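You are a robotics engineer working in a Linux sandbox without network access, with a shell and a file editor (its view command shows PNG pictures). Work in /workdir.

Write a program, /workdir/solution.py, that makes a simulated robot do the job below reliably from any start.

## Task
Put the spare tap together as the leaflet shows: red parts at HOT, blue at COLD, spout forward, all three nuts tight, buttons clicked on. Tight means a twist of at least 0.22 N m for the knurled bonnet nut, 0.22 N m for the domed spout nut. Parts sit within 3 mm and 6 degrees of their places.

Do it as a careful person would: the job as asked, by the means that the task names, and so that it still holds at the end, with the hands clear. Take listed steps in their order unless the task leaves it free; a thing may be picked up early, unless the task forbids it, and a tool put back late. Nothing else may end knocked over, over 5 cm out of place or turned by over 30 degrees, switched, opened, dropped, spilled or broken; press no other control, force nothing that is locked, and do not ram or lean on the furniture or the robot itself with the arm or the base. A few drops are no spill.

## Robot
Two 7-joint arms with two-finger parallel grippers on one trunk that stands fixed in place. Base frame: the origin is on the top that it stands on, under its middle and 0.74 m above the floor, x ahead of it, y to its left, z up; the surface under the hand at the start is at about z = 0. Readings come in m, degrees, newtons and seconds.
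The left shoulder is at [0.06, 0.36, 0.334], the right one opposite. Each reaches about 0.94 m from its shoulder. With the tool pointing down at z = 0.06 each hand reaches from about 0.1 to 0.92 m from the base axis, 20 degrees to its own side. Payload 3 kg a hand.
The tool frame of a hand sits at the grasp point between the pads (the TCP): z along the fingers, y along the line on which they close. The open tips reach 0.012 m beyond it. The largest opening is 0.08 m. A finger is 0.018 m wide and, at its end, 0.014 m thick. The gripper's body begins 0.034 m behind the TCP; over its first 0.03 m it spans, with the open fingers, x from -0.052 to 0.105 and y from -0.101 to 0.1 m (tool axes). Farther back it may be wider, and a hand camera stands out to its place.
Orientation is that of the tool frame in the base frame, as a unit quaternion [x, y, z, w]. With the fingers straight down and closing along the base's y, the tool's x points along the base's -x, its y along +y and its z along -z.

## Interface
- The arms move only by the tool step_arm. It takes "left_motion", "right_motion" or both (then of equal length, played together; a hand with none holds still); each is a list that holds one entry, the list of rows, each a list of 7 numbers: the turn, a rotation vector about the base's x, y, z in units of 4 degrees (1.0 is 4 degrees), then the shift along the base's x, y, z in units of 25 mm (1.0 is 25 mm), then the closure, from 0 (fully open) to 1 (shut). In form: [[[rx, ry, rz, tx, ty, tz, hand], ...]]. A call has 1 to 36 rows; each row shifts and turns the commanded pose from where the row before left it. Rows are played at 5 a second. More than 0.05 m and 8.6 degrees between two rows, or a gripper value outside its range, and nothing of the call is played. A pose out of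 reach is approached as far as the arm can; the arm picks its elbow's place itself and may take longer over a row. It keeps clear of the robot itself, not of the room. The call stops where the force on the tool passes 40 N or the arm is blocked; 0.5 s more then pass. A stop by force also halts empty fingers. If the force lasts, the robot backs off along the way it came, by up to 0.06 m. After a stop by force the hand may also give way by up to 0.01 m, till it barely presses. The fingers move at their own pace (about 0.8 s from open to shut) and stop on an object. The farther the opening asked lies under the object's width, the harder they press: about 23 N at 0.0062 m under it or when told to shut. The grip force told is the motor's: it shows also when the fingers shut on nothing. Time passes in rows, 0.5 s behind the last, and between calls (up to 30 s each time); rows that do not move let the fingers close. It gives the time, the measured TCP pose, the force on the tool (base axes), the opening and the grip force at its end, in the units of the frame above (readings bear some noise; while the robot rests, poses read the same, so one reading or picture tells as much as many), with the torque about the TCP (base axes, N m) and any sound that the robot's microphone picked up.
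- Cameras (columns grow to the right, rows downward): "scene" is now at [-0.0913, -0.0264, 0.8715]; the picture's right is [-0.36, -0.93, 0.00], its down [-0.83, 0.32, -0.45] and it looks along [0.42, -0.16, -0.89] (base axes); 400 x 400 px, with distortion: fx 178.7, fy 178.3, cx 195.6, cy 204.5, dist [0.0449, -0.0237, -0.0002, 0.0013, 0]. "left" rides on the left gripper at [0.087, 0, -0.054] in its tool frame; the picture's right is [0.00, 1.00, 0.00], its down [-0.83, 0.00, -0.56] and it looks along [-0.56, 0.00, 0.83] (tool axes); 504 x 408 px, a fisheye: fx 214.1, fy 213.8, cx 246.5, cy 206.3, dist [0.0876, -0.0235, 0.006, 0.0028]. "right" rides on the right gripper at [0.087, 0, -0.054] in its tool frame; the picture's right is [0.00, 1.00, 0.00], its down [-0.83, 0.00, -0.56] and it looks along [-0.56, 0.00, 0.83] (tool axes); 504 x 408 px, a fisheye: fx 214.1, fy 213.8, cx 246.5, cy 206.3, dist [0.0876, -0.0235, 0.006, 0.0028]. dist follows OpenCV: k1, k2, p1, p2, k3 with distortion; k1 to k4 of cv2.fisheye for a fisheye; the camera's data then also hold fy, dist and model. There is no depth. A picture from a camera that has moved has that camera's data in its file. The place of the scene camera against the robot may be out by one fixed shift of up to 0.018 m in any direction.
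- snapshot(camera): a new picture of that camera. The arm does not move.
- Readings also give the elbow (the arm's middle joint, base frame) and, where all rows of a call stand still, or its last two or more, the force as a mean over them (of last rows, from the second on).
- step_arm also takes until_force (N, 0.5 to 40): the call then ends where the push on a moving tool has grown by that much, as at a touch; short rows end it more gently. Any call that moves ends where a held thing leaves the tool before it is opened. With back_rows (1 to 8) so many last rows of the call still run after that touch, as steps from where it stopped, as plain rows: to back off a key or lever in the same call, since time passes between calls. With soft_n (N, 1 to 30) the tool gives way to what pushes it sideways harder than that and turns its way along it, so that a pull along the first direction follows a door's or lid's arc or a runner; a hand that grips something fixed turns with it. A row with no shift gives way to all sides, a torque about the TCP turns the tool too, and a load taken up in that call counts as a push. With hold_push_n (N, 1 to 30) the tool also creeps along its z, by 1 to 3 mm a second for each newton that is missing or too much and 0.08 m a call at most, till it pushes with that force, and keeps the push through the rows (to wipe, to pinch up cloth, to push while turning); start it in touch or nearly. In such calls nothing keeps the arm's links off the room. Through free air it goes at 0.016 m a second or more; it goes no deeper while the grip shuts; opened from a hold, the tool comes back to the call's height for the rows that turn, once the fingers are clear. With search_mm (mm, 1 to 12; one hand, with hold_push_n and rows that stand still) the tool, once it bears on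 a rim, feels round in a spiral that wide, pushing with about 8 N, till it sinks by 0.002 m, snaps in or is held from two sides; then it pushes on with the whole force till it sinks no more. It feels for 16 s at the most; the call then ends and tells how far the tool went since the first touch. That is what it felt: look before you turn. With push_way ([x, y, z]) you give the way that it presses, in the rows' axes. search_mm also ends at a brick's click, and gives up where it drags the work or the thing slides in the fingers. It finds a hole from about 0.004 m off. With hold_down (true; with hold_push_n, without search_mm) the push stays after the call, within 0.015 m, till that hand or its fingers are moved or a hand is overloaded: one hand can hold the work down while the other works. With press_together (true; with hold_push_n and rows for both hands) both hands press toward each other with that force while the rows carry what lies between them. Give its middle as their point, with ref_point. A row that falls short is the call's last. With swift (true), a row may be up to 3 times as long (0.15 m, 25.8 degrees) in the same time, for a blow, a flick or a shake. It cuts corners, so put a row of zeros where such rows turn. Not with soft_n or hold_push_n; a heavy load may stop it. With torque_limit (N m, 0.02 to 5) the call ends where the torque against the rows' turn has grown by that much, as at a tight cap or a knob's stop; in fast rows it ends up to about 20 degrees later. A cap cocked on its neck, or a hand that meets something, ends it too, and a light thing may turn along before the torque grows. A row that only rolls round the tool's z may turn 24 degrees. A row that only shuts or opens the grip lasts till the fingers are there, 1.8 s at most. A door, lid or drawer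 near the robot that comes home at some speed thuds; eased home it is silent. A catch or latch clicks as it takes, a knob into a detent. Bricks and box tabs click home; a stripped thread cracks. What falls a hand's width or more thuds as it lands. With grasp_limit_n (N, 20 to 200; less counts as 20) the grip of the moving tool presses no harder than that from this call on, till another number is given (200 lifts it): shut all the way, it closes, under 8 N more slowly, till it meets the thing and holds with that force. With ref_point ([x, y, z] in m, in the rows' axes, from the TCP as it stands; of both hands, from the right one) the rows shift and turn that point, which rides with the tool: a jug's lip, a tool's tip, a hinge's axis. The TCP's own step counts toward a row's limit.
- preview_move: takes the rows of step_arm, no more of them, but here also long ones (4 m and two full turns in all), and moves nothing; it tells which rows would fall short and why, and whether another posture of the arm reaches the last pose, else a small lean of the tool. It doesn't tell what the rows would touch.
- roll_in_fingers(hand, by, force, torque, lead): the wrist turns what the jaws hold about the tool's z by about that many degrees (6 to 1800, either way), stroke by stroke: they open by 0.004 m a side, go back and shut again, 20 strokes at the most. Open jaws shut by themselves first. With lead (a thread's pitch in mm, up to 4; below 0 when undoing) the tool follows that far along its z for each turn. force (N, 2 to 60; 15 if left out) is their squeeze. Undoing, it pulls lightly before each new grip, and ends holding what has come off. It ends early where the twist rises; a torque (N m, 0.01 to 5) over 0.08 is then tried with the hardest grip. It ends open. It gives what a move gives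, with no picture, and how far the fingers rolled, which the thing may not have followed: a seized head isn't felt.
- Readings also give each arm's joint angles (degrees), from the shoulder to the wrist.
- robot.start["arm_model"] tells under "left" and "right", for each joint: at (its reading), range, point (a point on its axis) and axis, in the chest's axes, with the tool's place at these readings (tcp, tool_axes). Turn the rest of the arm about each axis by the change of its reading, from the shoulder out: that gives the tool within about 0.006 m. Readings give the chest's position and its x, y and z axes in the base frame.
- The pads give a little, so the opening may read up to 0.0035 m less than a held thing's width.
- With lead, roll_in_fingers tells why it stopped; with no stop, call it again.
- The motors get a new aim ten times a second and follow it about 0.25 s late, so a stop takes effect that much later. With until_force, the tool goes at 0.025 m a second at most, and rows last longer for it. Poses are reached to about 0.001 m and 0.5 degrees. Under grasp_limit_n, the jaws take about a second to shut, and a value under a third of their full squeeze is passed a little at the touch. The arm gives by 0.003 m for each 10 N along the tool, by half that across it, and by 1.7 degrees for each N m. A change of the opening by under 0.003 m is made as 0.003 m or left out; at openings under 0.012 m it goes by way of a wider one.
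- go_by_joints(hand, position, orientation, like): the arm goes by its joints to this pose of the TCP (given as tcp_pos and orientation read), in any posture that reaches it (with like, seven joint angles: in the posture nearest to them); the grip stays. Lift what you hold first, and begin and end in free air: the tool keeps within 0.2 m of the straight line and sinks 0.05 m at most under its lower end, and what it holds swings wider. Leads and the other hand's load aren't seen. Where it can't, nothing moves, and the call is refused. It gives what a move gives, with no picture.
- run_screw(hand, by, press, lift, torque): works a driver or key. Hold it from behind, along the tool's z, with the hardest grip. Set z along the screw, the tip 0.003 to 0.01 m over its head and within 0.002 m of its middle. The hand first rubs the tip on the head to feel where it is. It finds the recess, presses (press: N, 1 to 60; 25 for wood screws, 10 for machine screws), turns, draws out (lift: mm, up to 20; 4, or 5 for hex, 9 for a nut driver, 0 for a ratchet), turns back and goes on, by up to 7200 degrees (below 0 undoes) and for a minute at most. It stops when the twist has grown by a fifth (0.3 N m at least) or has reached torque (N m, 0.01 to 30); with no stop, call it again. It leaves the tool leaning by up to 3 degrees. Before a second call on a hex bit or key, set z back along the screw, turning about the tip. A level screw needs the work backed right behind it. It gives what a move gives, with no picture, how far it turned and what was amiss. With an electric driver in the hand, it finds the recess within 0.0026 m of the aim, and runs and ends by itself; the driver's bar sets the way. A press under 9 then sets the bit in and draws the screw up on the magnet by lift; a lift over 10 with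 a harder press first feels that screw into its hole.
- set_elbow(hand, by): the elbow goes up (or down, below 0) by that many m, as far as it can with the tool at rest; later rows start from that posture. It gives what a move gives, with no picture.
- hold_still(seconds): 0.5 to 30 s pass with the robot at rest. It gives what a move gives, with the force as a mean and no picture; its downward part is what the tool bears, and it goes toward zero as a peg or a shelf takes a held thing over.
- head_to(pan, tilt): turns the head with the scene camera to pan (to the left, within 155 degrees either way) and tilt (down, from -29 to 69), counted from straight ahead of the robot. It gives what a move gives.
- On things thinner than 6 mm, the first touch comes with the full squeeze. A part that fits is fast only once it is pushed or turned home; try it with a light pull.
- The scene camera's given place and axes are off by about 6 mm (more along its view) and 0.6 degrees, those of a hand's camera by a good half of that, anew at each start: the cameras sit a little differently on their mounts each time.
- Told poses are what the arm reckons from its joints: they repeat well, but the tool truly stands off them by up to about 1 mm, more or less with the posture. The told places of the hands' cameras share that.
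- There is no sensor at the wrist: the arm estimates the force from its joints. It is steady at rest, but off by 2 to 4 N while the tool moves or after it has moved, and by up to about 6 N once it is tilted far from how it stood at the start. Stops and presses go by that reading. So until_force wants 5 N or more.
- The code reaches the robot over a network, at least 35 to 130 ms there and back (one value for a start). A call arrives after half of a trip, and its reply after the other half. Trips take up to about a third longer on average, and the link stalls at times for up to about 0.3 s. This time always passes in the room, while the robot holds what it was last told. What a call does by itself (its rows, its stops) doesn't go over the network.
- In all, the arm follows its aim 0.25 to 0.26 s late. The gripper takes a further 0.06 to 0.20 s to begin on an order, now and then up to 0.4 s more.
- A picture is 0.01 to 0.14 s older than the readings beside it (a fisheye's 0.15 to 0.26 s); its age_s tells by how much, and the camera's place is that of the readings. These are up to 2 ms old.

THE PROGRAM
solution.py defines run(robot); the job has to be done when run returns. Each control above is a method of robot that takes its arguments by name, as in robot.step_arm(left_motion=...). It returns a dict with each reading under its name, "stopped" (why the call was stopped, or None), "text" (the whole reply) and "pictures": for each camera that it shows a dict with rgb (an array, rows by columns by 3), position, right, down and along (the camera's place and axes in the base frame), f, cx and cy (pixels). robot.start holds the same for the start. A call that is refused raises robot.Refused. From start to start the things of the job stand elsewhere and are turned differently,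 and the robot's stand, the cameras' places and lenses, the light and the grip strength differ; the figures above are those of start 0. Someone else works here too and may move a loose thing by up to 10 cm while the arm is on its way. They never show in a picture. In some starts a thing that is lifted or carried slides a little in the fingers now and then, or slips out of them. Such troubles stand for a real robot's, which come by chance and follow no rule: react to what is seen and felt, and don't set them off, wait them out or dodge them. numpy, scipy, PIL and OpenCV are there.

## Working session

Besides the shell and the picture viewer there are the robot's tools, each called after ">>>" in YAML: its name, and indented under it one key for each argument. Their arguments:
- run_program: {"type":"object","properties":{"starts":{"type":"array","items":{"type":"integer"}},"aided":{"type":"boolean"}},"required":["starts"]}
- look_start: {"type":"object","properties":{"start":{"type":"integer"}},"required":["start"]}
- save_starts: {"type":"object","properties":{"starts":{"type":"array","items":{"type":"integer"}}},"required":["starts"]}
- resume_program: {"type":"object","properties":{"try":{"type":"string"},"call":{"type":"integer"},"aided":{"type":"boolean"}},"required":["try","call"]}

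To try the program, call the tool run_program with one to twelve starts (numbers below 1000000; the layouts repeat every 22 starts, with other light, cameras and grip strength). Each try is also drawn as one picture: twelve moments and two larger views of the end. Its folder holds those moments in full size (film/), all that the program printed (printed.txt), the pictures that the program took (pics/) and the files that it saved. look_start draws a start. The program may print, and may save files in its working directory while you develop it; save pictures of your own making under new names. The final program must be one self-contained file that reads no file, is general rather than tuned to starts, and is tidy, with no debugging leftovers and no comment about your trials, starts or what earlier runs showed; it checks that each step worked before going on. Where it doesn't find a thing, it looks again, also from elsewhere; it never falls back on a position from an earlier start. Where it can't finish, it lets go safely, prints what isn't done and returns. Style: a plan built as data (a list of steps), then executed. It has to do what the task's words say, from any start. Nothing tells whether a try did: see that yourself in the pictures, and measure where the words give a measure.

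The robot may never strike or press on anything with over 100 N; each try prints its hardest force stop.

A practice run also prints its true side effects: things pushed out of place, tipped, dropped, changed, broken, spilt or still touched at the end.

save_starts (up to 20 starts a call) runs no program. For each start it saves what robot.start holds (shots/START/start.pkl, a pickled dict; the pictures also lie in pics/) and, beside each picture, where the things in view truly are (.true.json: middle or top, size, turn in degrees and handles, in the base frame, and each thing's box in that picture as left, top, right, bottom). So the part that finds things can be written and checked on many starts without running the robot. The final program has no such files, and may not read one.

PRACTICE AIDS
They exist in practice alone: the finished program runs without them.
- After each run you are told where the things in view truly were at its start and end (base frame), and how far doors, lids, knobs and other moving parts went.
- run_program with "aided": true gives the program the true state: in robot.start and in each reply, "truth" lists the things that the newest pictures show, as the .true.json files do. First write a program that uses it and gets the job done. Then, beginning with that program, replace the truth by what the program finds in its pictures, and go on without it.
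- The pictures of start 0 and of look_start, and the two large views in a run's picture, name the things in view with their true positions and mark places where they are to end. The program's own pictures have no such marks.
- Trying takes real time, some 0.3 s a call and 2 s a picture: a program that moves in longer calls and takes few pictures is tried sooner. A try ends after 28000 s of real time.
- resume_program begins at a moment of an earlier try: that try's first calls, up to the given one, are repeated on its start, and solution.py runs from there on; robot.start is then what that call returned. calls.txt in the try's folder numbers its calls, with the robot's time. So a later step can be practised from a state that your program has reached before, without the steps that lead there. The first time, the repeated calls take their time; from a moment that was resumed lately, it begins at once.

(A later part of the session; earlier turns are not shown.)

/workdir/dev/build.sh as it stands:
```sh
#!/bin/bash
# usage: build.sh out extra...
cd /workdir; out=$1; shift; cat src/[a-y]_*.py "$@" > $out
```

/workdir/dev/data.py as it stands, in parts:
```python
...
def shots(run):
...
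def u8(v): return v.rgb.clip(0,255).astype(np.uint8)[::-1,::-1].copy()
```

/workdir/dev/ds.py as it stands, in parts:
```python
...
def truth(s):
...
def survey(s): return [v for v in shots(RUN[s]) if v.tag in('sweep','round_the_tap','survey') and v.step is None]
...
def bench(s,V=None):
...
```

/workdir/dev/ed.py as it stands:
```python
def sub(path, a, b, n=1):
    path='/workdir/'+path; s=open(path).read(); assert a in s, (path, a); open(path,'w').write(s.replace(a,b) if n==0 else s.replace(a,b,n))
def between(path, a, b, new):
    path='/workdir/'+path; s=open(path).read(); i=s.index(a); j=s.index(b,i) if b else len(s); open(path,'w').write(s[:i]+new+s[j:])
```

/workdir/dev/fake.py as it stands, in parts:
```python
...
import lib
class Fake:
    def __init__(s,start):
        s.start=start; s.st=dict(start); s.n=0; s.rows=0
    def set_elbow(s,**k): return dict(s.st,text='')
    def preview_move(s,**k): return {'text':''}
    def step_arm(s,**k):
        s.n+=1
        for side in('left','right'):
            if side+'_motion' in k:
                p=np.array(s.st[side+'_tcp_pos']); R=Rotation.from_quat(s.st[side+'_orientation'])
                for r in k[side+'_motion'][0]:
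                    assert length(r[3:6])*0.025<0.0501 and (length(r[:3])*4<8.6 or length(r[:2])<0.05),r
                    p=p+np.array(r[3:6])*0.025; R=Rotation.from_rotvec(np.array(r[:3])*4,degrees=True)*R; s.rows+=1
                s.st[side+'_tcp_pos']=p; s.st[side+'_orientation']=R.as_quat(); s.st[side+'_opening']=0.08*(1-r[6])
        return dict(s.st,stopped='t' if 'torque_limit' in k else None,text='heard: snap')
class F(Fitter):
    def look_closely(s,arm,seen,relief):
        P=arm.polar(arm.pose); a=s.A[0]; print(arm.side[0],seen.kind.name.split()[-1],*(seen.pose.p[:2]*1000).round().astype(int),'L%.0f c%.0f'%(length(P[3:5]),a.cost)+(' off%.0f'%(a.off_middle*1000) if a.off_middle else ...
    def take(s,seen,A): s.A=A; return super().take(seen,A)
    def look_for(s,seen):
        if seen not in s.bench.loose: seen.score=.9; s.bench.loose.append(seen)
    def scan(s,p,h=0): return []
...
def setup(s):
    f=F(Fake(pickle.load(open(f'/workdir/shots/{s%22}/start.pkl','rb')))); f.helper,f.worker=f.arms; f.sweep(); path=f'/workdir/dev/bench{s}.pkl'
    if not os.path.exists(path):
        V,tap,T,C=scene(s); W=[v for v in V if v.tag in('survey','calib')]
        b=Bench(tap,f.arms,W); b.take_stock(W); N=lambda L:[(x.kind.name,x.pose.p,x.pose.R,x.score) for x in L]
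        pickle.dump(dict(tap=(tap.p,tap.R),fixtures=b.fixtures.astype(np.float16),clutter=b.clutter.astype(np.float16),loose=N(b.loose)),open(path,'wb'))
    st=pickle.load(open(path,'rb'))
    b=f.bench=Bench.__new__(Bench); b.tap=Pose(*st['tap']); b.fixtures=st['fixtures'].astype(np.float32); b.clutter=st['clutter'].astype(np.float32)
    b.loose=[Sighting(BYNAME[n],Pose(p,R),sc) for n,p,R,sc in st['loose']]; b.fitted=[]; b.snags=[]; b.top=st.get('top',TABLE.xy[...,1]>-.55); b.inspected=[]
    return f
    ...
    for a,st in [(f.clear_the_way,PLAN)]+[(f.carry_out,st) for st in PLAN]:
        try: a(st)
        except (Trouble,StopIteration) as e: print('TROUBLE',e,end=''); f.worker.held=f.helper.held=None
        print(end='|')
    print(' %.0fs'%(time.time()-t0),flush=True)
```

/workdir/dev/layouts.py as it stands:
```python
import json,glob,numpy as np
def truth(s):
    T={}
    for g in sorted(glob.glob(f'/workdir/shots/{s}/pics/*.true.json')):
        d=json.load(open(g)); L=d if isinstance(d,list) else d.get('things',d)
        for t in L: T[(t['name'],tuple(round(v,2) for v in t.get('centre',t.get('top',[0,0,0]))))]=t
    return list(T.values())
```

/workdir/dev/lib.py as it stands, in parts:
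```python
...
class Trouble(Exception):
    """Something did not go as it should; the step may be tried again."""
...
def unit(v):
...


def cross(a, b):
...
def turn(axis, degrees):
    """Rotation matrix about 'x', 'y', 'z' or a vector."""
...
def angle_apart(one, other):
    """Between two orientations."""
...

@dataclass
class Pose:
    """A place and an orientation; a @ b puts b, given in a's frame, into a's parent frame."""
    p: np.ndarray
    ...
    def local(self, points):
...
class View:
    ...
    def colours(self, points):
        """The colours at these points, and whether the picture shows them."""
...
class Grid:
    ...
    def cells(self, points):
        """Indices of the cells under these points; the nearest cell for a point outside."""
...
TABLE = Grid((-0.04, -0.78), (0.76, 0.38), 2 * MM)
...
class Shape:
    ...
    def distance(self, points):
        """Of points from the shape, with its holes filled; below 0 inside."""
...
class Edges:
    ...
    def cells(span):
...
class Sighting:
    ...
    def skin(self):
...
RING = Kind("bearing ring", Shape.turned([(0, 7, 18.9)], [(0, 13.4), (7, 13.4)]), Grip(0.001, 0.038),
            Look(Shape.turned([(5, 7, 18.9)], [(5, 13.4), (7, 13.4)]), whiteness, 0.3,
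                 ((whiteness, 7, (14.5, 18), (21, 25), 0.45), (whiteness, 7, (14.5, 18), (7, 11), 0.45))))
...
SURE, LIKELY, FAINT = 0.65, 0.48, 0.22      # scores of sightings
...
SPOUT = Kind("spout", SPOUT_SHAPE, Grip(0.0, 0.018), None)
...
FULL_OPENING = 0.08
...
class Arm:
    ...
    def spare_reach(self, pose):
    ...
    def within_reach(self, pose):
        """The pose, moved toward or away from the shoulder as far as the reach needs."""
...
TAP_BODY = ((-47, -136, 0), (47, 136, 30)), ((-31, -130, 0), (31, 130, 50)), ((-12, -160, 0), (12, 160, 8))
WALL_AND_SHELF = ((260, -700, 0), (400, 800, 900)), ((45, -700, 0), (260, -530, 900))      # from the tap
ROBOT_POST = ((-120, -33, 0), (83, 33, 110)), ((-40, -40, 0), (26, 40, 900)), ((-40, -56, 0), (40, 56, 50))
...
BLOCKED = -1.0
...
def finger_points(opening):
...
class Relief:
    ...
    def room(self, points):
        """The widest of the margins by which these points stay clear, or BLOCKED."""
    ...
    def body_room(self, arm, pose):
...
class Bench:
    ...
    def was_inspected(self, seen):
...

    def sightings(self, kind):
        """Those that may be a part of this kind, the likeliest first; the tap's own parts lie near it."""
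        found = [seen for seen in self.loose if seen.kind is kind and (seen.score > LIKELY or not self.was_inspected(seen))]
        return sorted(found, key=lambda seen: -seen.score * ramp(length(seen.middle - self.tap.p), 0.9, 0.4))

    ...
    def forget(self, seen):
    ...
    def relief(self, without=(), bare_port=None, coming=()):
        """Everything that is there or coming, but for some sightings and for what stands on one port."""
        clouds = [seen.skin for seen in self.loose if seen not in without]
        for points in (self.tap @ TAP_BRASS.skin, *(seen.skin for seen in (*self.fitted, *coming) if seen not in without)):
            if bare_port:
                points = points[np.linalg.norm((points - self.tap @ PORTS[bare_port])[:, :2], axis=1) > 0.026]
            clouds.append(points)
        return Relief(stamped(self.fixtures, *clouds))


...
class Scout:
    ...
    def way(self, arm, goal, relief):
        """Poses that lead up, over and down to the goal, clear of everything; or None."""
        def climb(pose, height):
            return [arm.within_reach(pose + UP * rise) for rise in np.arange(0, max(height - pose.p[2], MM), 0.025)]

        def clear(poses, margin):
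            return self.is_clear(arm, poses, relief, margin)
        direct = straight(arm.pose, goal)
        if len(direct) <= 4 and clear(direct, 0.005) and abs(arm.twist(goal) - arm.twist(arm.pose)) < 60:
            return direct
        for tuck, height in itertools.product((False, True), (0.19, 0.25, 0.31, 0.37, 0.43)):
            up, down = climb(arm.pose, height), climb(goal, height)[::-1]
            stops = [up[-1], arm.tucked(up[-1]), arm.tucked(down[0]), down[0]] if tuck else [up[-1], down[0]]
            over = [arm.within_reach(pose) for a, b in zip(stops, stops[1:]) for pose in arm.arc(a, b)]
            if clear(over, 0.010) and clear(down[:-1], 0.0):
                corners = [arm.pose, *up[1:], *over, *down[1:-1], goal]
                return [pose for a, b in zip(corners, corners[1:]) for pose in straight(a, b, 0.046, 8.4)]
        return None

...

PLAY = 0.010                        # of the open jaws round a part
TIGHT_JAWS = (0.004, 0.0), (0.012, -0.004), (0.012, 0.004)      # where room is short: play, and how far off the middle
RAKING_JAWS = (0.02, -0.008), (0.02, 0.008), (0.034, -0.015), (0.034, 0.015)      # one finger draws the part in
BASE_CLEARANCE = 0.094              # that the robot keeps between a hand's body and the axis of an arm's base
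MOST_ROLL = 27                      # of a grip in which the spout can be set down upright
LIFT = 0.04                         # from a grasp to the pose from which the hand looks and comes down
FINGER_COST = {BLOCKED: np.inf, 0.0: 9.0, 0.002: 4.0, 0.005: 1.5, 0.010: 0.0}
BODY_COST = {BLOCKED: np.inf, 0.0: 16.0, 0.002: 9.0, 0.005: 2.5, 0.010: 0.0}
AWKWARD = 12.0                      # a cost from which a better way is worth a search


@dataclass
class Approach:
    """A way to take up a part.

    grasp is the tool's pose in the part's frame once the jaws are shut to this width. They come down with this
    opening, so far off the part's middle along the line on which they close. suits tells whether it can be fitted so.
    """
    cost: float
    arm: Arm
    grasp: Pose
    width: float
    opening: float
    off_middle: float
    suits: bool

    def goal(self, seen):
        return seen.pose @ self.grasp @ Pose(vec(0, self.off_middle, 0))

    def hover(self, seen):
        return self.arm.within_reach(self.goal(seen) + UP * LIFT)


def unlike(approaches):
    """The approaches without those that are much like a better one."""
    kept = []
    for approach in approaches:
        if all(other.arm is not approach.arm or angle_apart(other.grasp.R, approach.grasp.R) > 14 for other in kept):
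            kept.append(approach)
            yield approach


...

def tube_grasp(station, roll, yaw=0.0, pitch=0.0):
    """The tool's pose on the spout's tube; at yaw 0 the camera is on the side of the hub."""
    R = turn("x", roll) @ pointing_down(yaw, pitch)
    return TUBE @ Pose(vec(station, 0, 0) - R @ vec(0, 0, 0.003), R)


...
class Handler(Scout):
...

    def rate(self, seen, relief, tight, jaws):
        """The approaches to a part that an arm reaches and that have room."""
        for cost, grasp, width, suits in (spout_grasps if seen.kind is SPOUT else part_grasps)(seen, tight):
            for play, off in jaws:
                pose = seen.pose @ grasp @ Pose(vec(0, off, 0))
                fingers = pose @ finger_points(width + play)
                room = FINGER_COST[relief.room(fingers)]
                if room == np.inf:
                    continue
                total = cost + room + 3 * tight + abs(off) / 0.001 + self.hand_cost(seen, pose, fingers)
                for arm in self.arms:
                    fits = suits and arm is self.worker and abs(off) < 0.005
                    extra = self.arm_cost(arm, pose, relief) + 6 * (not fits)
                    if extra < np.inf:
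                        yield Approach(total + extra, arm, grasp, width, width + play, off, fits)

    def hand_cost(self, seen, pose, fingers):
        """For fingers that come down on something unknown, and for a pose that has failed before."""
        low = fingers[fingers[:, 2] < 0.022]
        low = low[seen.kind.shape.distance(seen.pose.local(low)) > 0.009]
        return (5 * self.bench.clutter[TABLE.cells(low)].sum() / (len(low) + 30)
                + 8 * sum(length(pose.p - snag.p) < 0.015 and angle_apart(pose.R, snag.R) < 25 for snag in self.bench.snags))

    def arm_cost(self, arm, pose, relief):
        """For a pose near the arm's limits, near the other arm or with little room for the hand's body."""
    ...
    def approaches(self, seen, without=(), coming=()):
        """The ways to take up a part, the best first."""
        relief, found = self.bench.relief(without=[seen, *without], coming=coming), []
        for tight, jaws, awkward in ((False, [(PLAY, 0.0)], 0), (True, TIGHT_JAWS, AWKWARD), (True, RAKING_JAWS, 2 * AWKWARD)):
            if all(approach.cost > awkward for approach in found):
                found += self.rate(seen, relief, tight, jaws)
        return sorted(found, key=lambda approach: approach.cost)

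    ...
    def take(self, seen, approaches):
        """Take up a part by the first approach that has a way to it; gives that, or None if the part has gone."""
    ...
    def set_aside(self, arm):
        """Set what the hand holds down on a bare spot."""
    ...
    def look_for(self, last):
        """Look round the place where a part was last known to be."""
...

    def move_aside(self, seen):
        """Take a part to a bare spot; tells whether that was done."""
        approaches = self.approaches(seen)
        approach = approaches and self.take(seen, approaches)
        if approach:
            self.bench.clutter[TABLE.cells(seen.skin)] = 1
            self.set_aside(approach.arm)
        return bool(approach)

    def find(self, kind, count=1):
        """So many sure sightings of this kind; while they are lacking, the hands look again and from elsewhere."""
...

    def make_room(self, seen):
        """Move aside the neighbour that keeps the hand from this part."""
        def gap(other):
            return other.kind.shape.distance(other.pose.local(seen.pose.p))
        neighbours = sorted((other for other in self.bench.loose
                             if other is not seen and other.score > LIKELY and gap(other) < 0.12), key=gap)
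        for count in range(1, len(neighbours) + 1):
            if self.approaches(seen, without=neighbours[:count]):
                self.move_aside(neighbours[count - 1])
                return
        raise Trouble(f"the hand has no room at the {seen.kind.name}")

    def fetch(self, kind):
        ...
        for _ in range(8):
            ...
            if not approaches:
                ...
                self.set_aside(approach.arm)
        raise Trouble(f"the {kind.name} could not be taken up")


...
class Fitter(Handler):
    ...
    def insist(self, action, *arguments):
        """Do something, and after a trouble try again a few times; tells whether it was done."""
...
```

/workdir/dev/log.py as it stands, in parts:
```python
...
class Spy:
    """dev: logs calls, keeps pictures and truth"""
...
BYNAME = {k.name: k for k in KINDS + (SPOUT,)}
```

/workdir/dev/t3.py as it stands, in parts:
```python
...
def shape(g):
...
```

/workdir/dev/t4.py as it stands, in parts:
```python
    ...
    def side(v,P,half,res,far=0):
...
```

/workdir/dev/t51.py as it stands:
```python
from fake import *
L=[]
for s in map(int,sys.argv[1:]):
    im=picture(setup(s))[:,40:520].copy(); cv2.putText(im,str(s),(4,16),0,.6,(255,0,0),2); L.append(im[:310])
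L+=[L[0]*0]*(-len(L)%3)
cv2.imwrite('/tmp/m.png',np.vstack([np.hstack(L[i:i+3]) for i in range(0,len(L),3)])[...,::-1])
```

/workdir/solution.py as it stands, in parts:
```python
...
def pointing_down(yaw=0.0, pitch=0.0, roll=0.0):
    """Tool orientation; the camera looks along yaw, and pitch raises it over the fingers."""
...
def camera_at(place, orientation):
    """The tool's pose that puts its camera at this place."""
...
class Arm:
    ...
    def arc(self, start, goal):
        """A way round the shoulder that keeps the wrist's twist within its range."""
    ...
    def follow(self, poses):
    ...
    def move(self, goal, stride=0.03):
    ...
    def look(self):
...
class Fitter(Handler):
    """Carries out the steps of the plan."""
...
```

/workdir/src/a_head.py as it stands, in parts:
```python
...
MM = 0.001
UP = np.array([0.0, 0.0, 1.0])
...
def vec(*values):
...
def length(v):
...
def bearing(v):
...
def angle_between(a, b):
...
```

```bash
cd /workdir; export OMP_NUM_THREADS=1 OPENBLAS_NUM_THREADS=1; cat > dev/t54.py <<'E'
from fake import *
def rewall(f,x):
    b=f.bench; X=TABLE.xy[...,0]-b.tap.p[0]
    band=(X>0.255)&(X<x)&(b.fixtures>0.8)&(TABLE.xy[...,1]-b.tap.p[1]>-.528)
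    i=TABLE.cells(b.tap.p+vec(.25,0,0))[0]
    b.fixtures=np.where(band,b.fixtures[i][None,:]*(b.fixtures[i][None,:]<.8),b.fixtures)
for s,p in((2,(608,101)),(6,(602,123)),(14,(623,-14)),(17,(576,112))):
    for x in(.26,.278):
        f=setup(s); rewall(f,x); b=f.bench
        seen=min(b.loose,key=lambda q:length(q.pose.p[:2]-vec(*p)*MM)); A=f.approaches(seen)
        print(s,x,b.tap.p,seen.kind.name,len(A),[(a.arm.side[0],round(a.cost),round(bearing(-a.grasp.R[:,0])),round(angle_between(-a.grasp.R[:,2],UP)),a.off_middle,f.way(a.arm,a.hover(seen),b.relief(without=[seen])) is not None) for a in list(unlike(A))[:5]])
E
cd dev; python t54.py; python t51.py 2 6 14 17 0 7
```

```text
2 0.26 [ 0.44 -0.2   0.  ] knob 12 [('r', 33, 50, 0, 0.015, False), ('l', 36, 50, 0, 0.015, False), ('r', 41, -55, 0, -0.015, False), ('l', 43, -55, 0, -0.015, False)]
2 0.278 [ 0.44 -0.2   0.  ] knob 44 [('r', 25, 55, 7, 0.004, True), ('r', 29, -60, 7, -0.008, False), ('l', 30, 55, 0, 0.015, True), ('l', 30, -60, 7, -0.008, False)]
6 0.26 [ 0.44 -0.15  0.  ] knob 67 [('r', 9, -50, 7, 0.0, True), ('l', 16, -50, 7, 0.0, False), ('l', 32, -90, 0, -0.004, False)]
6 0.278 [ 0.44 -0.15  0.  ] knob 136 [('r', 8, -60, 7, 0.0, True), ('l', 15, -60, 7, 0.0, True), ('r', 23, -45, 7, 0.0, True), ('l', 25, -80, 0, 0.0, True), ('l', 25, -100, 0, 0.0, True)]
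14 0.26 [ 0.44 -0.3  -0.  ] rubber seat 0 []
14 0.278 [ 0.44 -0.3  -0.  ] rubber seat 12 [('r', 35, -55, 7, -0.015, False), ('l', 36, -55, 7, -0.015, False)]
17 0.26 [ 0.39 -0.15  0.  ] domed nut 0 []
17 0.278 [ 0.39 -0.15  0.  ] domed nut 16 [('l', 36, -90, 0, -0.015, False), ('l', 37, -65, 15, -0.008, False), ('r', 44, -60, 22, -0.015, True)]
```

View /tmp/m.png

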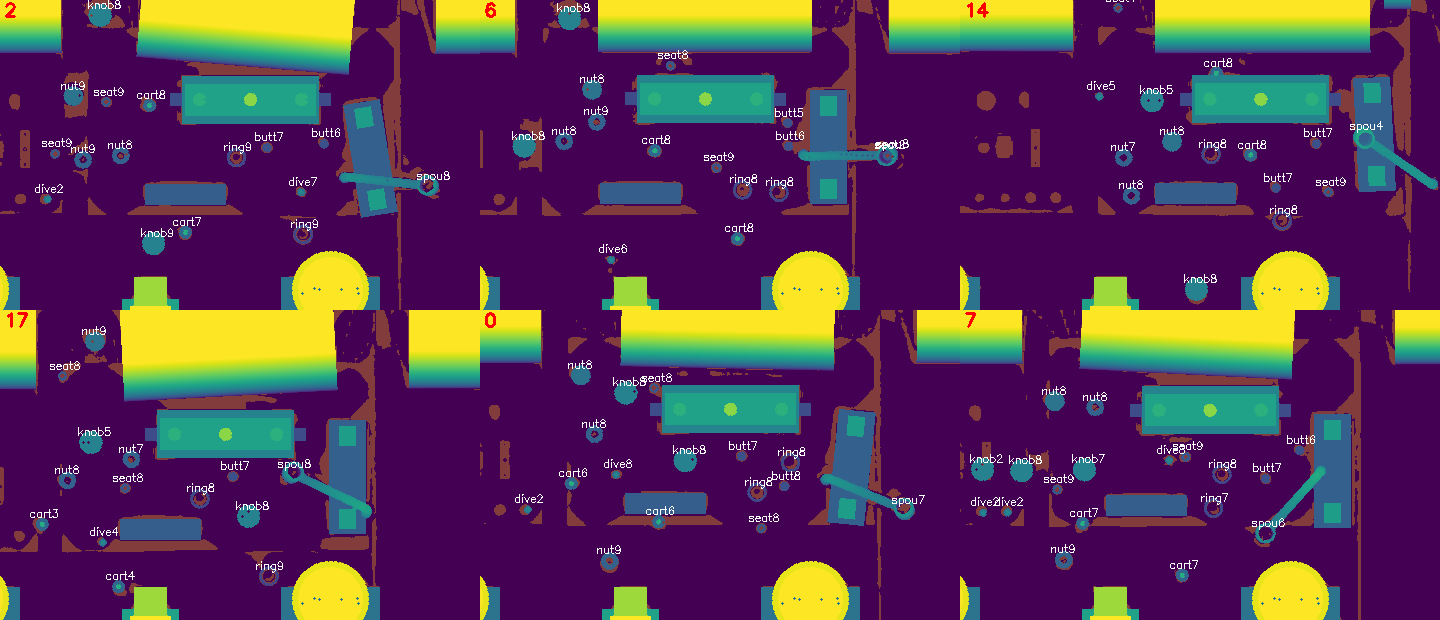

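```bash
cd /workdir/dev; export OMP_NUM_THREADS=1 OPENBLAS_NUM_THREADS=1; cat > t55.py <<'E'
from ds import *
L=[]
for s in (14,17):
    V=survey(s); L+=[u8(V[0]),u8(V[4])]
cv2.imwrite('/tmp/m.png',np.vstack([np.hstack(L[:2]),np.hstack(L[2:])])[...,::-1])
for t in truth(14):
    if t['centre'][0]>.55: print(t['name'],np.round(t['centre'],3),t.get('size'))
E
python t55.py
```

```text
rubber valve seat [ 0.62 -0.01  0.01] [0.018, 0.018, 0.012]
can opener leaflet [0.63 0.29 0.13] [0.42, 0.193, 0.265]
tap leaflet [ 0.63 -0.3   0.13] [0.42, 0.193, 0.265]
```

View /tmp/m.png

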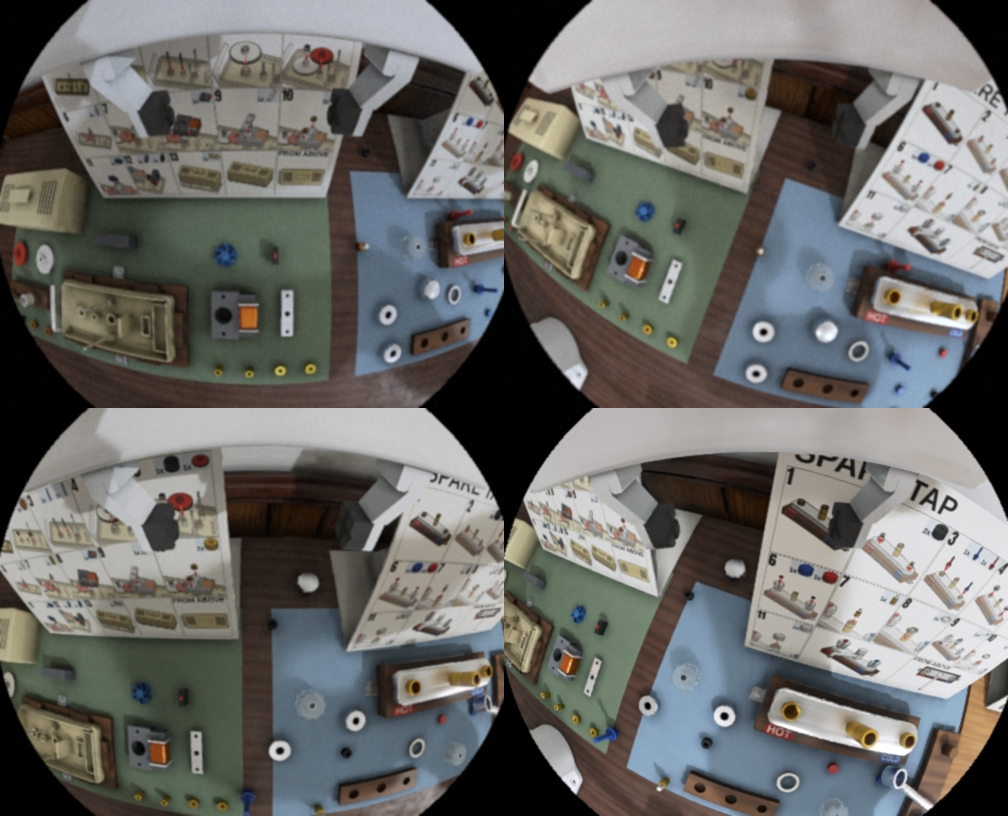

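```bash
cd /workdir; cat > dev/r4.py <<'E'

def run(robot):
    global SPY
    SPY = Spy(robot); f = Fitter(SPY); L, R = f.arms
    L.move(L.pose + UP * max(0.38 - L.pose.p[2], 0))
    y = 0.115
    for x, z, pitch in ((0.56, 0.42, -5), (0.5, 0.42, 20), (0.36, 0.36, 45), (0.36, 0.18, 50)):
        L.follow(L.arc(L.pose, camera_at(vec(x, y, z), pointing_down(0, pitch)))); L.look(); print(L.pose.p)
    L.move(L.pose + UP * .15)
E
dev/build.sh solution.py dev/log.py dev/r4.py
```

```text
(no output)
```

>>> run_program:
  starts: [17]
  aided: true

```text
start 17: the program ran to its end; ended at 14 s after 14 calls; force stops 0; side effects: none; picture: runs/041_start17/film.png
truly, at the start (base frame, m): rubber valve seat middle [0.281, 0.051, 0.006], turned 156.0 degrees; acrylic knob middle [0.226, -0.197, 0.016], turned 94.0 degrees; rubber valve seat middle [0.506, 0.175, 0.006], turned -154.0 degrees; blue cartridge middle [0.214, 0.217, 0.03], turned 163.0 degrees; acrylic knob middle [0.375, 0.118, 0.016], turned 114.0 degrees; spray diverter middle [0.176, 0.096, 0.017], turned 128.0 degrees; nylon bearing ring middle [0.107, -0.237, 0.004], turned 3.0 degrees; nylon bearing ring middle [0.261, -0.099, 0.004], turned 76.0 degrees; swivel spout middle [0.278, -0.357, 0.032], turned -29.0 degrees; knurled bonnet nut middle [0.3, 0.165, 0.008], turned 50.0 degrees; red index button middle [0.306, -0.165, 0.005], turned -55.0 degrees; knurled bonnet nut middle [0.34, 0.039, 0.008], turned -114.0 degrees; blue index button middle [0.3, -0.269, 0.005], turned -175.0 degrees; domed spout nut middle [0.576, 0.112, 0.013], turned 1.0 degrees; tap leaflet middle [0.564, -0.156, 0.133], turned -87.0 degrees; can opener leaflet middle [0.579, 0.44, 0.133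], turned -90.0 degrees
truly, at the end (base frame, m): rubber valve seat middle [0.281, 0.051, 0.006], turned 156.0 degrees; red cartridge middle [0.086, 0.064, 0.03], turned 103.0 degrees; acrylic knob middle [0.226, -0.197, 0.016], turned 94.0 degrees; rubber valve seat middle [0.506, 0.175, 0.006], turned -154.0 degrees; blue cartridge middle [0.214, 0.217, 0.03], turned 163.0 degrees; acrylic knob middle [0.375, 0.118, 0.016], turned 114.0 degrees; spray diverter middle [0.176, 0.096, 0.017], turned 128.0 degrees; nylon bearing ring middle [0.107, -0.237, 0.004], turned 3.0 degrees; nylon bearing ring middle [0.261, -0.099, 0.004], turned 76.0 degrees; swivel spout middle [0.278, -0.357, 0.032], turned -29.0 degrees; knurled bonnet nut middle [0.3, 0.165, 0.008], turned 50.0 degrees; red index button middle [0.306, -0.165, 0.005], turned -55.0 degrees; knurled bonnet nut middle [0.34, 0.039, 0.008], turned -114.0 degrees; blue index button middle [0.3, -0.269, 0.005], turned -175.0 degrees; domed spout nut middle [0.576, 0.112, 0.013], turned 1.0 degrees; micro switch block middle [0.385, 0.32, 0.012], turned -90.0 degrees
[0.7 0.1 0.4]
[0.6 0.1 0.3]
[0.4 0.1 0.3]
[0.4 0.1 0.1]
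```

```bash
cd /workdir/dev; export OMP_NUM_THREADS=1 OPENBLAS_NUM_THREADS=1; cat > t56.py <<'E'
from ds import *
V=shots('041_start17')
top=np.hstack([cv2.resize(u8(v),None,fx=.7,fy=.7) for v in V])
# project each view on vertical planes x=const
def plane(v,x):
    z,y=np.meshgrid(np.arange(.3,-.15,-.001),np.arange(.16,.07,-.001),indexing='ij')
    return (v.colours(np.stack([np.full_like(z,x),y,z],-1))[0].clip(0,255)/255)**.6*255
rows=np.hstack([np.hstack([plane(v,x) for v in (V[0],V[1],V[3])]+[np.zeros((450,10,3))]) for x in(.66,.68,.70,.72,.76)]).astype(np.uint8)
W=max(top.shape[1],rows.shape[1]); pad=lambda a:np.pad(a,((0,0),(0,W-a.shape[1]),(0,0)))
cv2.imwrite('/tmp/m.png',np.vstack([pad(top),pad(rows)])[...,::-1]); print([v.pose.p for v in V])
E
python t56.py
```

```text
[array([0.56, 0.12, 0.42]), array([0.5 , 0.12, 0.42]), array([0.36, 0.12, 0.36]), array([0.36, 0.11, 0.18])]
```

View /tmp/m.png

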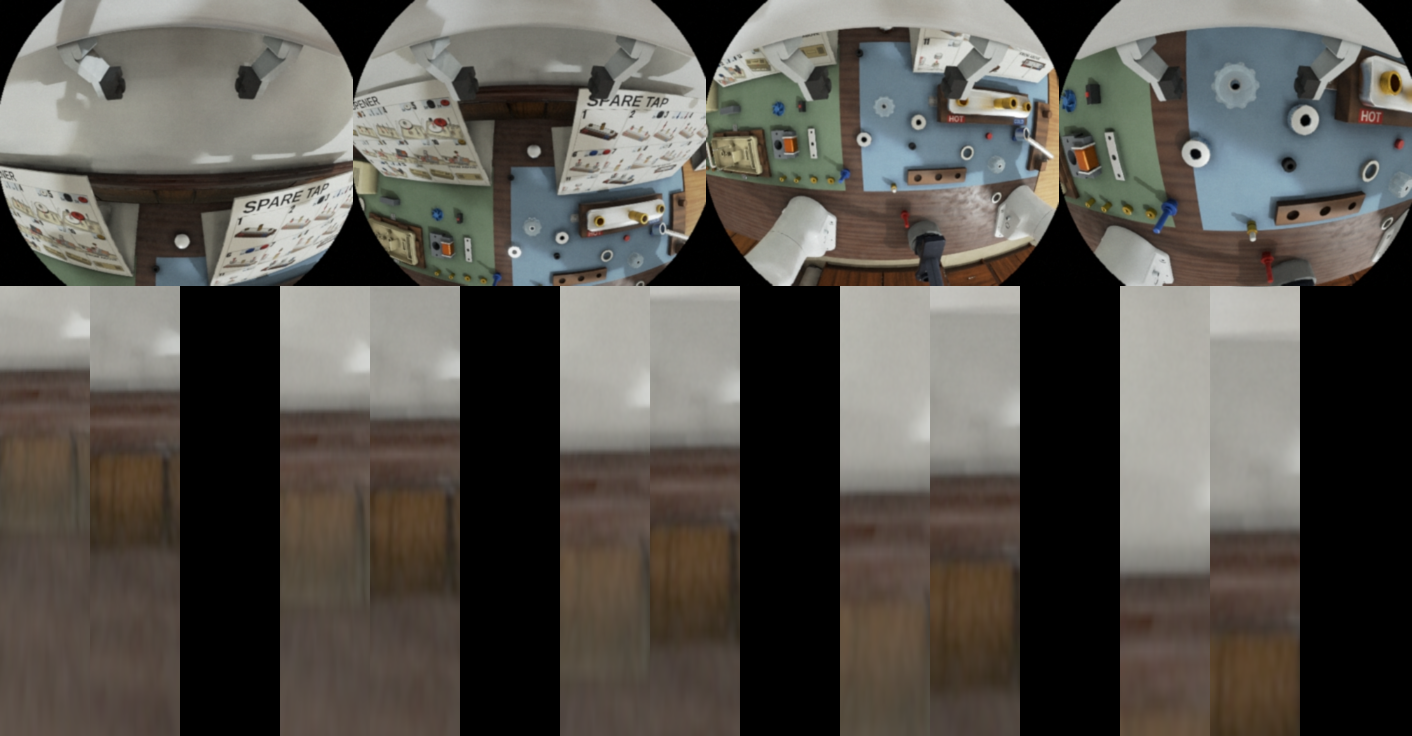

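```bash
cd /workdir; export OMP_NUM_THREADS=1 OPENBLAS_NUM_THREADS=1; PYTHONPATH=dev python - <<'E'
from ed import *
sub('src/h_bench.py','((260, -700, 0), (400, 800, 900)), ((45, -700, 0), (260, -530, 900))','((284, -700, 0), (400, 800, 900)), ((45, -700, 0), (284, -530, 900))')
sub('src/h_bench.py','''    def sightings(self, kind):
        """Those that may be a part of this kind, the likeliest first; the tap's own parts lie near it."""
        found = [seen for seen in self.loose if seen.kind is kind and (seen.score > LIKELY or not self.was_inspected(seen))]
''','''    def believed(self):
        """The sightings that a close look has not shown to be doubtful."""
        return [seen for seen in self.loose if seen.score > LIKELY or seen.kind is SPOUT or not self.was_inspected(seen)]

    def sightings(self, kind):
        """Those that may be a part of this kind, the likeliest first; the tap's own parts lie near it."""
        found = [seen for seen in self.believed() if seen.kind is kind]
''')
sub('src/h_bench.py','for seen in self.loose if seen not in without]','for seen in self.believed() if seen not in without]')
sub('src/i_scout.py','''        for tuck, height in itertools.product((False, True), (0.19, 0.25, 0.31, 0.37, 0.43)):
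''','''        for margin, tuck, height in [*itertools.product([0.010], (False, True), (0.19, 0.25, 0.31, 0.37, 0.43)),
                                     *itertools.product([0.0], (False, True), [0.34])]:
''')
sub('src/i_scout.py','if clear(over, 0.010) and','if clear(over, margin) and')
sub('src/j_handle.py','''RAKING_JAWS = (0.02, -0.008), (0.02, 0.008), (0.034, -0.015), (0.034, 0.015)      # one finger draws the part in
''','''RAKING_JAWS = [(play, side * (play / 2 - 0.002))      # one finger draws the part in
               for play in (0.02, 0.034, 0.042) for side in (-1, 1)]
''')
sub('src/j_handle.py','''            for play, off in jaws:
                pose''','''            for play, off in jaws:
                if width + play > FULL_OPENING + 1e-6:
                    continue
                pose''')
between('src/j_handle.py','    def make_room(self, seen):','        raise Trouble(f"the {kind.name} could not be taken up")','''    def make_room(self, seen, cost):
        """Deal with a neighbour that makes this part hard to take up; tells whether there was one."""
        def gap(other):
            return other.kind.shape.distance(other.pose.local(seen.skin[::20])).min()
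        neighbours = sorted((other for other in self.bench.believed() if other is not seen and gap(other) < 0.11), key=gap)
        hindering = []
        for other in neighbours:
            hindering.append(other)
            approaches = self.approaches(seen, without=hindering)
            if approaches and approaches[0].cost < cost - AWKWARD:
                if other.score < LIKELY and not self.bench.was_inspected(other):
                    self.bench.forget(other)
                    self.look_for(other)
                    return True
                return self.move_aside(other, cost)
        return False

    def fetch(self, kind):
        """Bring a part of this kind into the working hand, in a grip that suits its fitting."""
        regrips = 0
        for _ in range(8):
            seen = self.find(kind)[0]
            approaches = sorted(self.approaches(seen), key=lambda approach: approach.cost + 10 * regrips * (not approach.suits))
            cost = min((approach.cost for approach in approaches), default=np.inf)
            if cost > 2 * AWKWARD and self.make_room(seen, cost):
                continue
            approach = self.take(seen, approaches)
            if approach and approach.suits:
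                return
            if approach:
                self.set_aside(approach.arm)
                regrips += 1
''')
sub('src/j_handle.py','''    def move_aside(self, seen):
        """Take a part to a bare spot; tells whether that was done."""
        approaches = self.approaches(seen)
''','''    def move_aside(self, seen, most_cost=np.inf):
        """Take a part to a bare spot; tells whether that was done."""
        approaches = [approach for approach in self.approaches(seen) if approach.cost < most_cost]
''')
sub('dev/fake.py','''    b.loose=[Sighting(BYNAME[n]''','''    X=TABLE.xy[...,0]-b.tap.p[0]; i=TABLE.cells(b.tap.p+vec(.25,0,0))[0]; band=(X>0.255)&(X<.283)&(b.fixtures>0.8)&(TABLE.xy[...,1]-b.tap.p[1]>-.528)
    b.fixtures=np.where(band,b.fixtures[i][None,:]*(b.fixtures[i][None,:]<.8),b.fixtures)
    b.loose=[Sighting(BYNAME[n]''')
sub('dev/fake.py','''        if seen not in s.bench.loose: seen.score=.9; s.bench.loose.append(seen)''','''        if seen.score<.38: print('look',end=';'); return
        if seen not in s.bench.loose: seen.score=.9; s.bench.loose.append(seen)''')
sub('dev/fake.py','''        try: a(st)
        except (Trouble,StopIteration) as e: print('TROUBLE',e,end=''); f.worker.held=f.helper.held=None
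''','''        if not f.insist(a,st): print('FAILED',end=''); f.worker.held=f.helper.held=None
''')
sub('dev/fake.py','''class Fake:
''','''Arm.grips=lambda s:True
class Fake:
    class Refused(Exception): pass
''')
E
sed -n '/def fetch/,$p' src/j_handle.py | tail -8; dev/build.sh dev/lib.py; cd dev; (python fake.py 0 2 5 6 7 > /tmp/f1.txt 2>&1 &  python fake.py 13 14 17 18 > /tmp/f2.txt 2>&1; wait); cat /tmp/f1.txt /tmp/f2.txt
```

```text
            if approach and approach.suits:
                return
            if approach:
                self.set_aside(approach.arm)
                regrips += 1
        raise Trouble(f"the {kind.name} could not be taken up")


START 0: ||r seat 483 -47 L0 c48 off-19;|||||||||||r spout 237 -549 L21 c11;||||| 49s
START 2: r ring 170 -306 L45 c29 off-8;||||||||r knob 608 101 L7 c25 off4;|||r diverter 255 -302 L30 c9;||r spout 266 -558 L28 c13;||||| 74s
START 5: l ring 198 -262 L40 c14;|||||||||||||l spout 251 -433 L8 c23;||||| 18s
START 6: ||r seat 507 -80 L7 c15;|r cartridge 162 -214 L40 c9;||||r knob 602 122 L7 c8;||||r diverter 119 39 L40 c10;||r spout 330 -516 L21 c10;||||| 30s
START 7: |r seat 345 -151 L15 c9;||||||||||||r spout 192 -308 L32 c12; pass 180 115 147; pass 150 40 -3;r spout 399 72 L6 c7;r spout 399 72 L6 c7;r spout 399 72 L6 c7;r spout 399 72 L6 c7;r spout 399 72 L6 c7;r spout 399 72 L6 c7;r spout 399 72 L6 c7;Trouble: the spout could not be taken up.
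r spout 399 72 L6 c7;r spout 399 72 L6 c7;r spout 399 72 L6 c7;r spout 399 72 L6 c7;r spout 399 72 L6 c7;r spout 399 72 L6 c7;r spout 399 72 L6 c7;r spout 399 72 L6 c7;Trouble: the spout could not be taken up.
r spout 399 72 L6 c7;r spout 399 72 L6 c7;r spout 399 72 L6 c7;r spout 399 72 L6 c7;r spout 399 72 L6 c7;r spout 399 72 L6 c7;r spout 399 72 L6 c7;r spout 399 72 L6 c7;Trouble: the spout could not be taken up.
r spout 399 72 L6 c7;r spout 399 72 L6 c7;r spout 399 72 L6 c7;r spout 399 72 L6 c7;r spout 399 72 L6 c7;r spout 399 72 L6 c7;r spout 399 72 L6 c7;r spout 399 72 L6 c7;Trouble: the spout could not be taken up.
r spout 399 72 L6 c7;r spout 399 72 L6 c7;r spout 399 72 L6 c7;r spout 399 72 L6 c7;r spout 399 72 L6 c7;r spout 399 72 L6 c7;r spout 399 72 L6 c7;r spout 399 72 L6 c7;Trouble: the spout could not be taken up.
r spout 399 72 L6 c7;r spout 399 72 L6 c7;r spout 399 72 L6 c7;r spout 399 72 L6 c7;r spout 399 72 L6 c7;r spout 399 72 L6 c7;r spout 399 72 L6 c7;r spout 399 72 L6 c7;Trouble: the spout could not be taken up.
FAILED|Traceback (most recent call last):
  File "/workdir/dev/fake.py", line 71, in <module>
    if not f.insist(a,st): print('FAILED',end=''); f.worker.held=f.helper.held=None
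           ~~~~~~~~^^^^^^
  File "/workdir/dev/lib.py", line 2134, in insist
    action(*arguments)
    ~~~~~~^^^^^^^^^^^^
  File "/workdir/dev/lib.py", line 2087, in carry_out
    return self.swivel(step)
           ~~~~~~~~~~~^^^^^^
  File "/workdir/dev/lib.py", line 2070, in swivel
    spout = next(seen for seen in self.bench.fitted if seen.kind is SPOUT)
StopIteration
START 13: ||r seat 142 -268 L50 c19;|r cartridge 147 -220 L40 c10;|||||||l button 379 -285 L45 c12;|||look;look;l spout 248 -321 L29 c20;||||| 58s
START 14: r ring 198 -343 L45 c13;||r seat 623 -15 L7 c32 off-19;|||||Trouble: the hand has no room for the knob at HOT.
|||||||swing30;|||| 124s
START 17: MISSING blue button;||||||||||MISSING blue button;|||r spout 311 -281 L27 c16;||l ring 107 -237 L22 c13;|l nut 576 111 L0 c30 off-8;|| 75s
START 18: r diverter 489 -344 L14 c12;|||||||||||||r spout 240 -367 L6 c9;||Trouble: no arm finds a way to the bearing ring.
Trouble: no arm finds a way to the bearing ring.
Trouble: no arm finds a way to the bearing ring.
Trouble: no arm finds a way to the bearing ring.
Trouble: no arm finds a way to the bearing ring.
Trouble: no arm finds a way to the bearing ring.
FAILED||| 90s
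```

```bash
cd /workdir; export OMP_NUM_THREADS=1 OPENBLAS_NUM_THREADS=1; cat > dev/t57.py <<'E'
from fake import *
def show(f,A,seen): return [(a.arm.side[0],round(a.cost),round(bearing(-a.grasp.R[:,0])),round(angle_between(-a.grasp.R[:,2],UP)),round(a.off_middle*1000)) for a in list(unlike(A))[:5]]
f=setup(0); b=f.bench; seen=min(b.loose,key=lambda q:length(q.pose.p[:2]-vec(.483,-.047)))
k=min((x for x in b.loose if x is not seen),key=lambda q:length(q.pose.p-seen.pose.p)); print(b.tap.p,seen.pose.p,k.kind.name,k.pose.p)
print(show(f,f.approaches(seen),seen)); print(show(f,f.approaches(seen,without=[k]),seen)); print(show(f,f.approaches(k),k))
f=setup(18); b=f.bench; seen=min((x for x in b.loose if x.kind is RING),key=lambda q:length(q.pose.p[:2]-vec(.06,-.36))); print(seen.pose.p)
A=f.approaches(seen); print(show(f,A,seen)); rel=b.relief(without=[seen])
for a in list(unlike(A))[:3]:
    arm=a.arm; arm.closure=1-a.opening/FULL_OPENING; h=a.hover(seen); print(h.p,a.goal(seen).p,arm.spare_reach(h))
    print([(rel.body_room(arm,p),rel.room(p@finger_points(round(a.opening,3)))) for p in [arm.within_reach(h+UP*r) for r in np.arange(0,.3,.025)]])
E
cd dev; python t57.py; python t51.py 0 18 13
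```

```text
[ 0.44 -0.2   0.  ] [ 0.48 -0.05  0.  ] knob [0.47 0.01 0.  ]
[('r', 48, 15, 0, -19), ('l', 50, 15, 0, -19)]
[('r', 46, 20, 0, -15), ('l', 48, 20, 0, -15)]
[('r', 1, -50, 0, 0), ('r', 1, 120, 10, 0), ('r', 2, 130, 20, 0), ('r', 2, 10, 0, 0), ('r', 2, -50, 15, 0)]
[ 0.17 -0.36  0.  ]
[]
```

View /tmp/m.png

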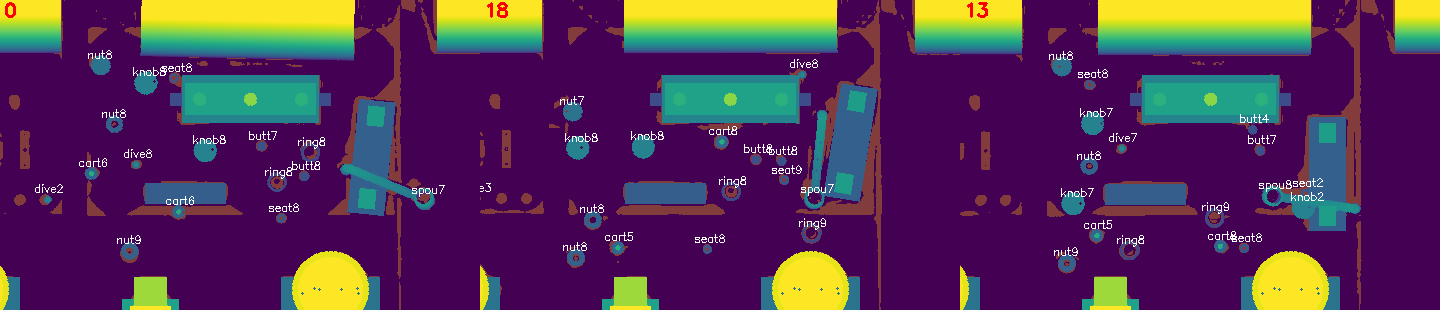

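```bash
cd /workdir; export OMP_NUM_THREADS=1 OPENBLAS_NUM_THREADS=1; PYTHONPATH=dev python - <<'E'
from ed import *
between('src/j_handle.py','PLAY = 0.010 ','BASE_CLEARANCE','''PLAY = 0.010                        # of the open jaws round a part
TIGHT_JAWS = (0.004, 0.0), (0.012, -0.004), (0.012, 0.004)      # where room is short: play, and how far off the middle
RAKING_JAWS = [(play, side * (play / 2 - 0.002))      # one finger draws the part in
               for play in (0.02, 0.034, 0.042) for side in (-1, 1)]
AWKWARD = 12.0                      # a cost from which a better way is worth a search
SEARCHES = (                        # the cost from which each is made, whether room is short, the jaws and the leans along them
    (0, False, [(PLAY, 0.0)], [0]),
    (AWKWARD, True, TIGHT_JAWS, [0]),
    (2 * AWKWARD, True, RAKING_JAWS, [0]),
    (2 * AWKWARD, False, [(0.006, 0.0), (0.02, -0.008), (0.02, 0.008)], [-20, -10, 10, 20]),
)
''')
sub('src/j_handle.py','''AWKWARD = 12.0                      # a cost from which a better way is worth a search


@dataclass''','''

@dataclass''')
between('src/j_handle.py','    grasp is the tool','    def hover(self, seen):','''    grasp is the tool's pose in the part's frame once the jaws are shut to this width and have drawn the part
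    into line with them; entry is the pose to which they come down with this opening. suits tells whether the
    part can be fitted so.
    """
    cost: float
    arm: Arm
    grasp: Pose
    entry: Pose
    width: float
    opening: float
    suits: bool

    def goal(self, seen):
        return seen.pose @ self.entry

''')
sub('src/j_handle.py','angle_apart(other.grasp.R, approach.grasp.R)','angle_apart(other.entry.R, approach.entry.R)')
between('src/j_handle.py','    def rate(self, seen, relief, tight, jaws):','    def hand_cost','''    def rate(self, seen, relief, tight, jaws, leans):
        """The approaches to a part that an arm reaches and that have room."""
        for cost, grasp, width, suits in (spout_grasps if seen.kind is SPOUT else part_grasps)(seen, tight):
            for (play, off), lean in itertools.product(jaws, leans):
                if width + play > FULL_OPENING + MM / 2 or lean and (seen.kind is SPOUT or seen.kind.radius > 0.02 and abs(lean) > 10):
                    continue
                entry = entry_pose(grasp, off, lean, width + play, seen.kind)
                pose = seen.pose @ entry
                fingers = pose @ finger_points(width + play)
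                room = FINGER_COST[relief.room(fingers)]
                if room == np.inf or off and BLOCKED in (relief.room(pose @ finger_points(width)),
                                                         relief.room(seen.skin[::7] + off * pose.R[:, 1] + UP * 0.004)):
                    continue
                total = (cost + room + 3 * tight + abs(off) / 0.001 + 6 * bool(lean) + abs(lean) / 4
                         + self.hand_cost(seen, pose, fingers))
                for arm in self.arms:
                    fits = suits and arm is self.worker and abs(off) < 0.005 and not lean
                    extra = self.arm_cost(arm, pose, relief) + 6 * (not fits)
                    if extra < np.inf:
                        yield Approach(total + extra, arm, grasp, entry, width, width + play, fits)

''')
sub('src/j_handle.py','''        for tight, jaws, awkward in ((False, [(PLAY, 0.0)], 0), (True, TIGHT_JAWS, AWKWARD), (True, RAKING_JAWS, 2 * AWKWARD)):
            if all(approach.cost > awkward for approach in found):
                found += self.rate(seen, relief, tight, jaws)''','''        for awkward, *search in SEARCHES:
            if all(approach.cost > awkward for approach in found):
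                found += self.rate(seen, relief, *search)''')
sub('src/j_handle.py','''def tube_grasp(''','''def entry_pose(grasp, off, lean, opening, kind):
    """A grasp, shifted and leant along the line on which the jaws close, with the lower fingertip clear of the table."""
    if not lean:
        return grasp @ Pose(vec(0, off, 0))
    level = unit(cross(UP, grasp.R[:, 1]))
    entry = Pose(UP * kind.grip.height, turn(level, lean)) @ (grasp + UP * -kind.grip.height) + off * grasp.R[:, 1]
    return entry + UP * max(MM - (entry @ finger_points(opening))[:, 2].min(), 0)


def tube_grasp(''')
sub('dev/fake.py',"""(' off%.0f'%(a.off_middle*1000) if a.off_middle else '')""","""(' off%.0f'%(a.grasp.local(a.entry.p)[1]*1000) if abs(a.grasp.local(a.entry.p)[1])>.001 else '')+(' roll%.0f'%angle_apart(a.grasp.R,a.entry.R) if angle_apart(a.grasp.R,a.entry.R)>1 else '')""")
sub('dev/t57.py',"round(a.off_middle*1000))","round(a.grasp.local(a.entry.p)[1]*1000),round(angle_apart(a.grasp.R,a.entry.R)),round((a.entry.p[2]-a.grasp.p[2])*1000))")
sub('dev/t57.py',"A=f.approaches(seen); print(show","b.loose=[x for x in b.loose if x.kind is not SPOUT]; A=f.approaches(seen); print(show")
E
dev/build.sh dev/lib.py; cd dev; time python t57.py
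```

```text
[ 0.44 -0.2   0.  ] [ 0.48 -0.05  0.  ] knob [0.47 0.01 0.  ]
[('r', 35, 60, 0, 4, 20, 3), ('l', 38, 60, 0, 4, 20, 3), ('r', 42, 80, 0, 4, 20, 3), ('r', 44, 90, 20, 5, 20, 3), ('l', 44, -120, 0, -4, 20, 3)]
[('r', 35, 60, 0, 4, 20, 3), ('l', 38, 60, 0, 4, 20, 3), ('r', 42, 80, 0, 4, 20, 3), ('r', 44, 90, 20, 5, 20, 3), ('l', 44, -120, 0, -4, 20, 3)]
[('r', 1, -50, 0, 0, 0, 0), ('r', 1, 120, 10, 0, 0, 0), ('r', 2, 130, 20, 0, 0, 0), ('r', 2, 10, 0, 0, 0, 0), ('r', 2, -50, 15, 0, 0, 0)]
[ 0.17 -0.36  0.  ]
[('r', 34, -30, 40, 13, 20, 14), ('l', 43, -30, 40, 13, 20, 14)]
[ 0.2  -0.35  0.07] [ 0.18 -0.35  0.03] 0.013111214525318604
[(0.01, 0.01), (0.01, 0.01), (0.01, 0.01), (0.01, 0.01), (0.01, 0.01), (0.01, 0.01), (0.01, 0.01), (0.01, 0.01), (0.01, 0.01), (0.01, 0.01), (0.01, 0.01), (0.01, 0.01)]
[ 0.18 -0.35  0.07] [ 0.18 -0.35  0.03] 0.014061848579804859
[(0.01, 0.01), (0.01, 0.01), (0.01, 0.01), (0.01, 0.01), (0.01, 0.01), (0.01, 0.01), (0.01, 0.01), (0.01, 0.01), (0.01, 0.01), (0.01, 0.01), (0.01, 0.01), (0.01, 0.01)]
real	0m28.975s
user	0m28.735s
sys	0m0.176s
```

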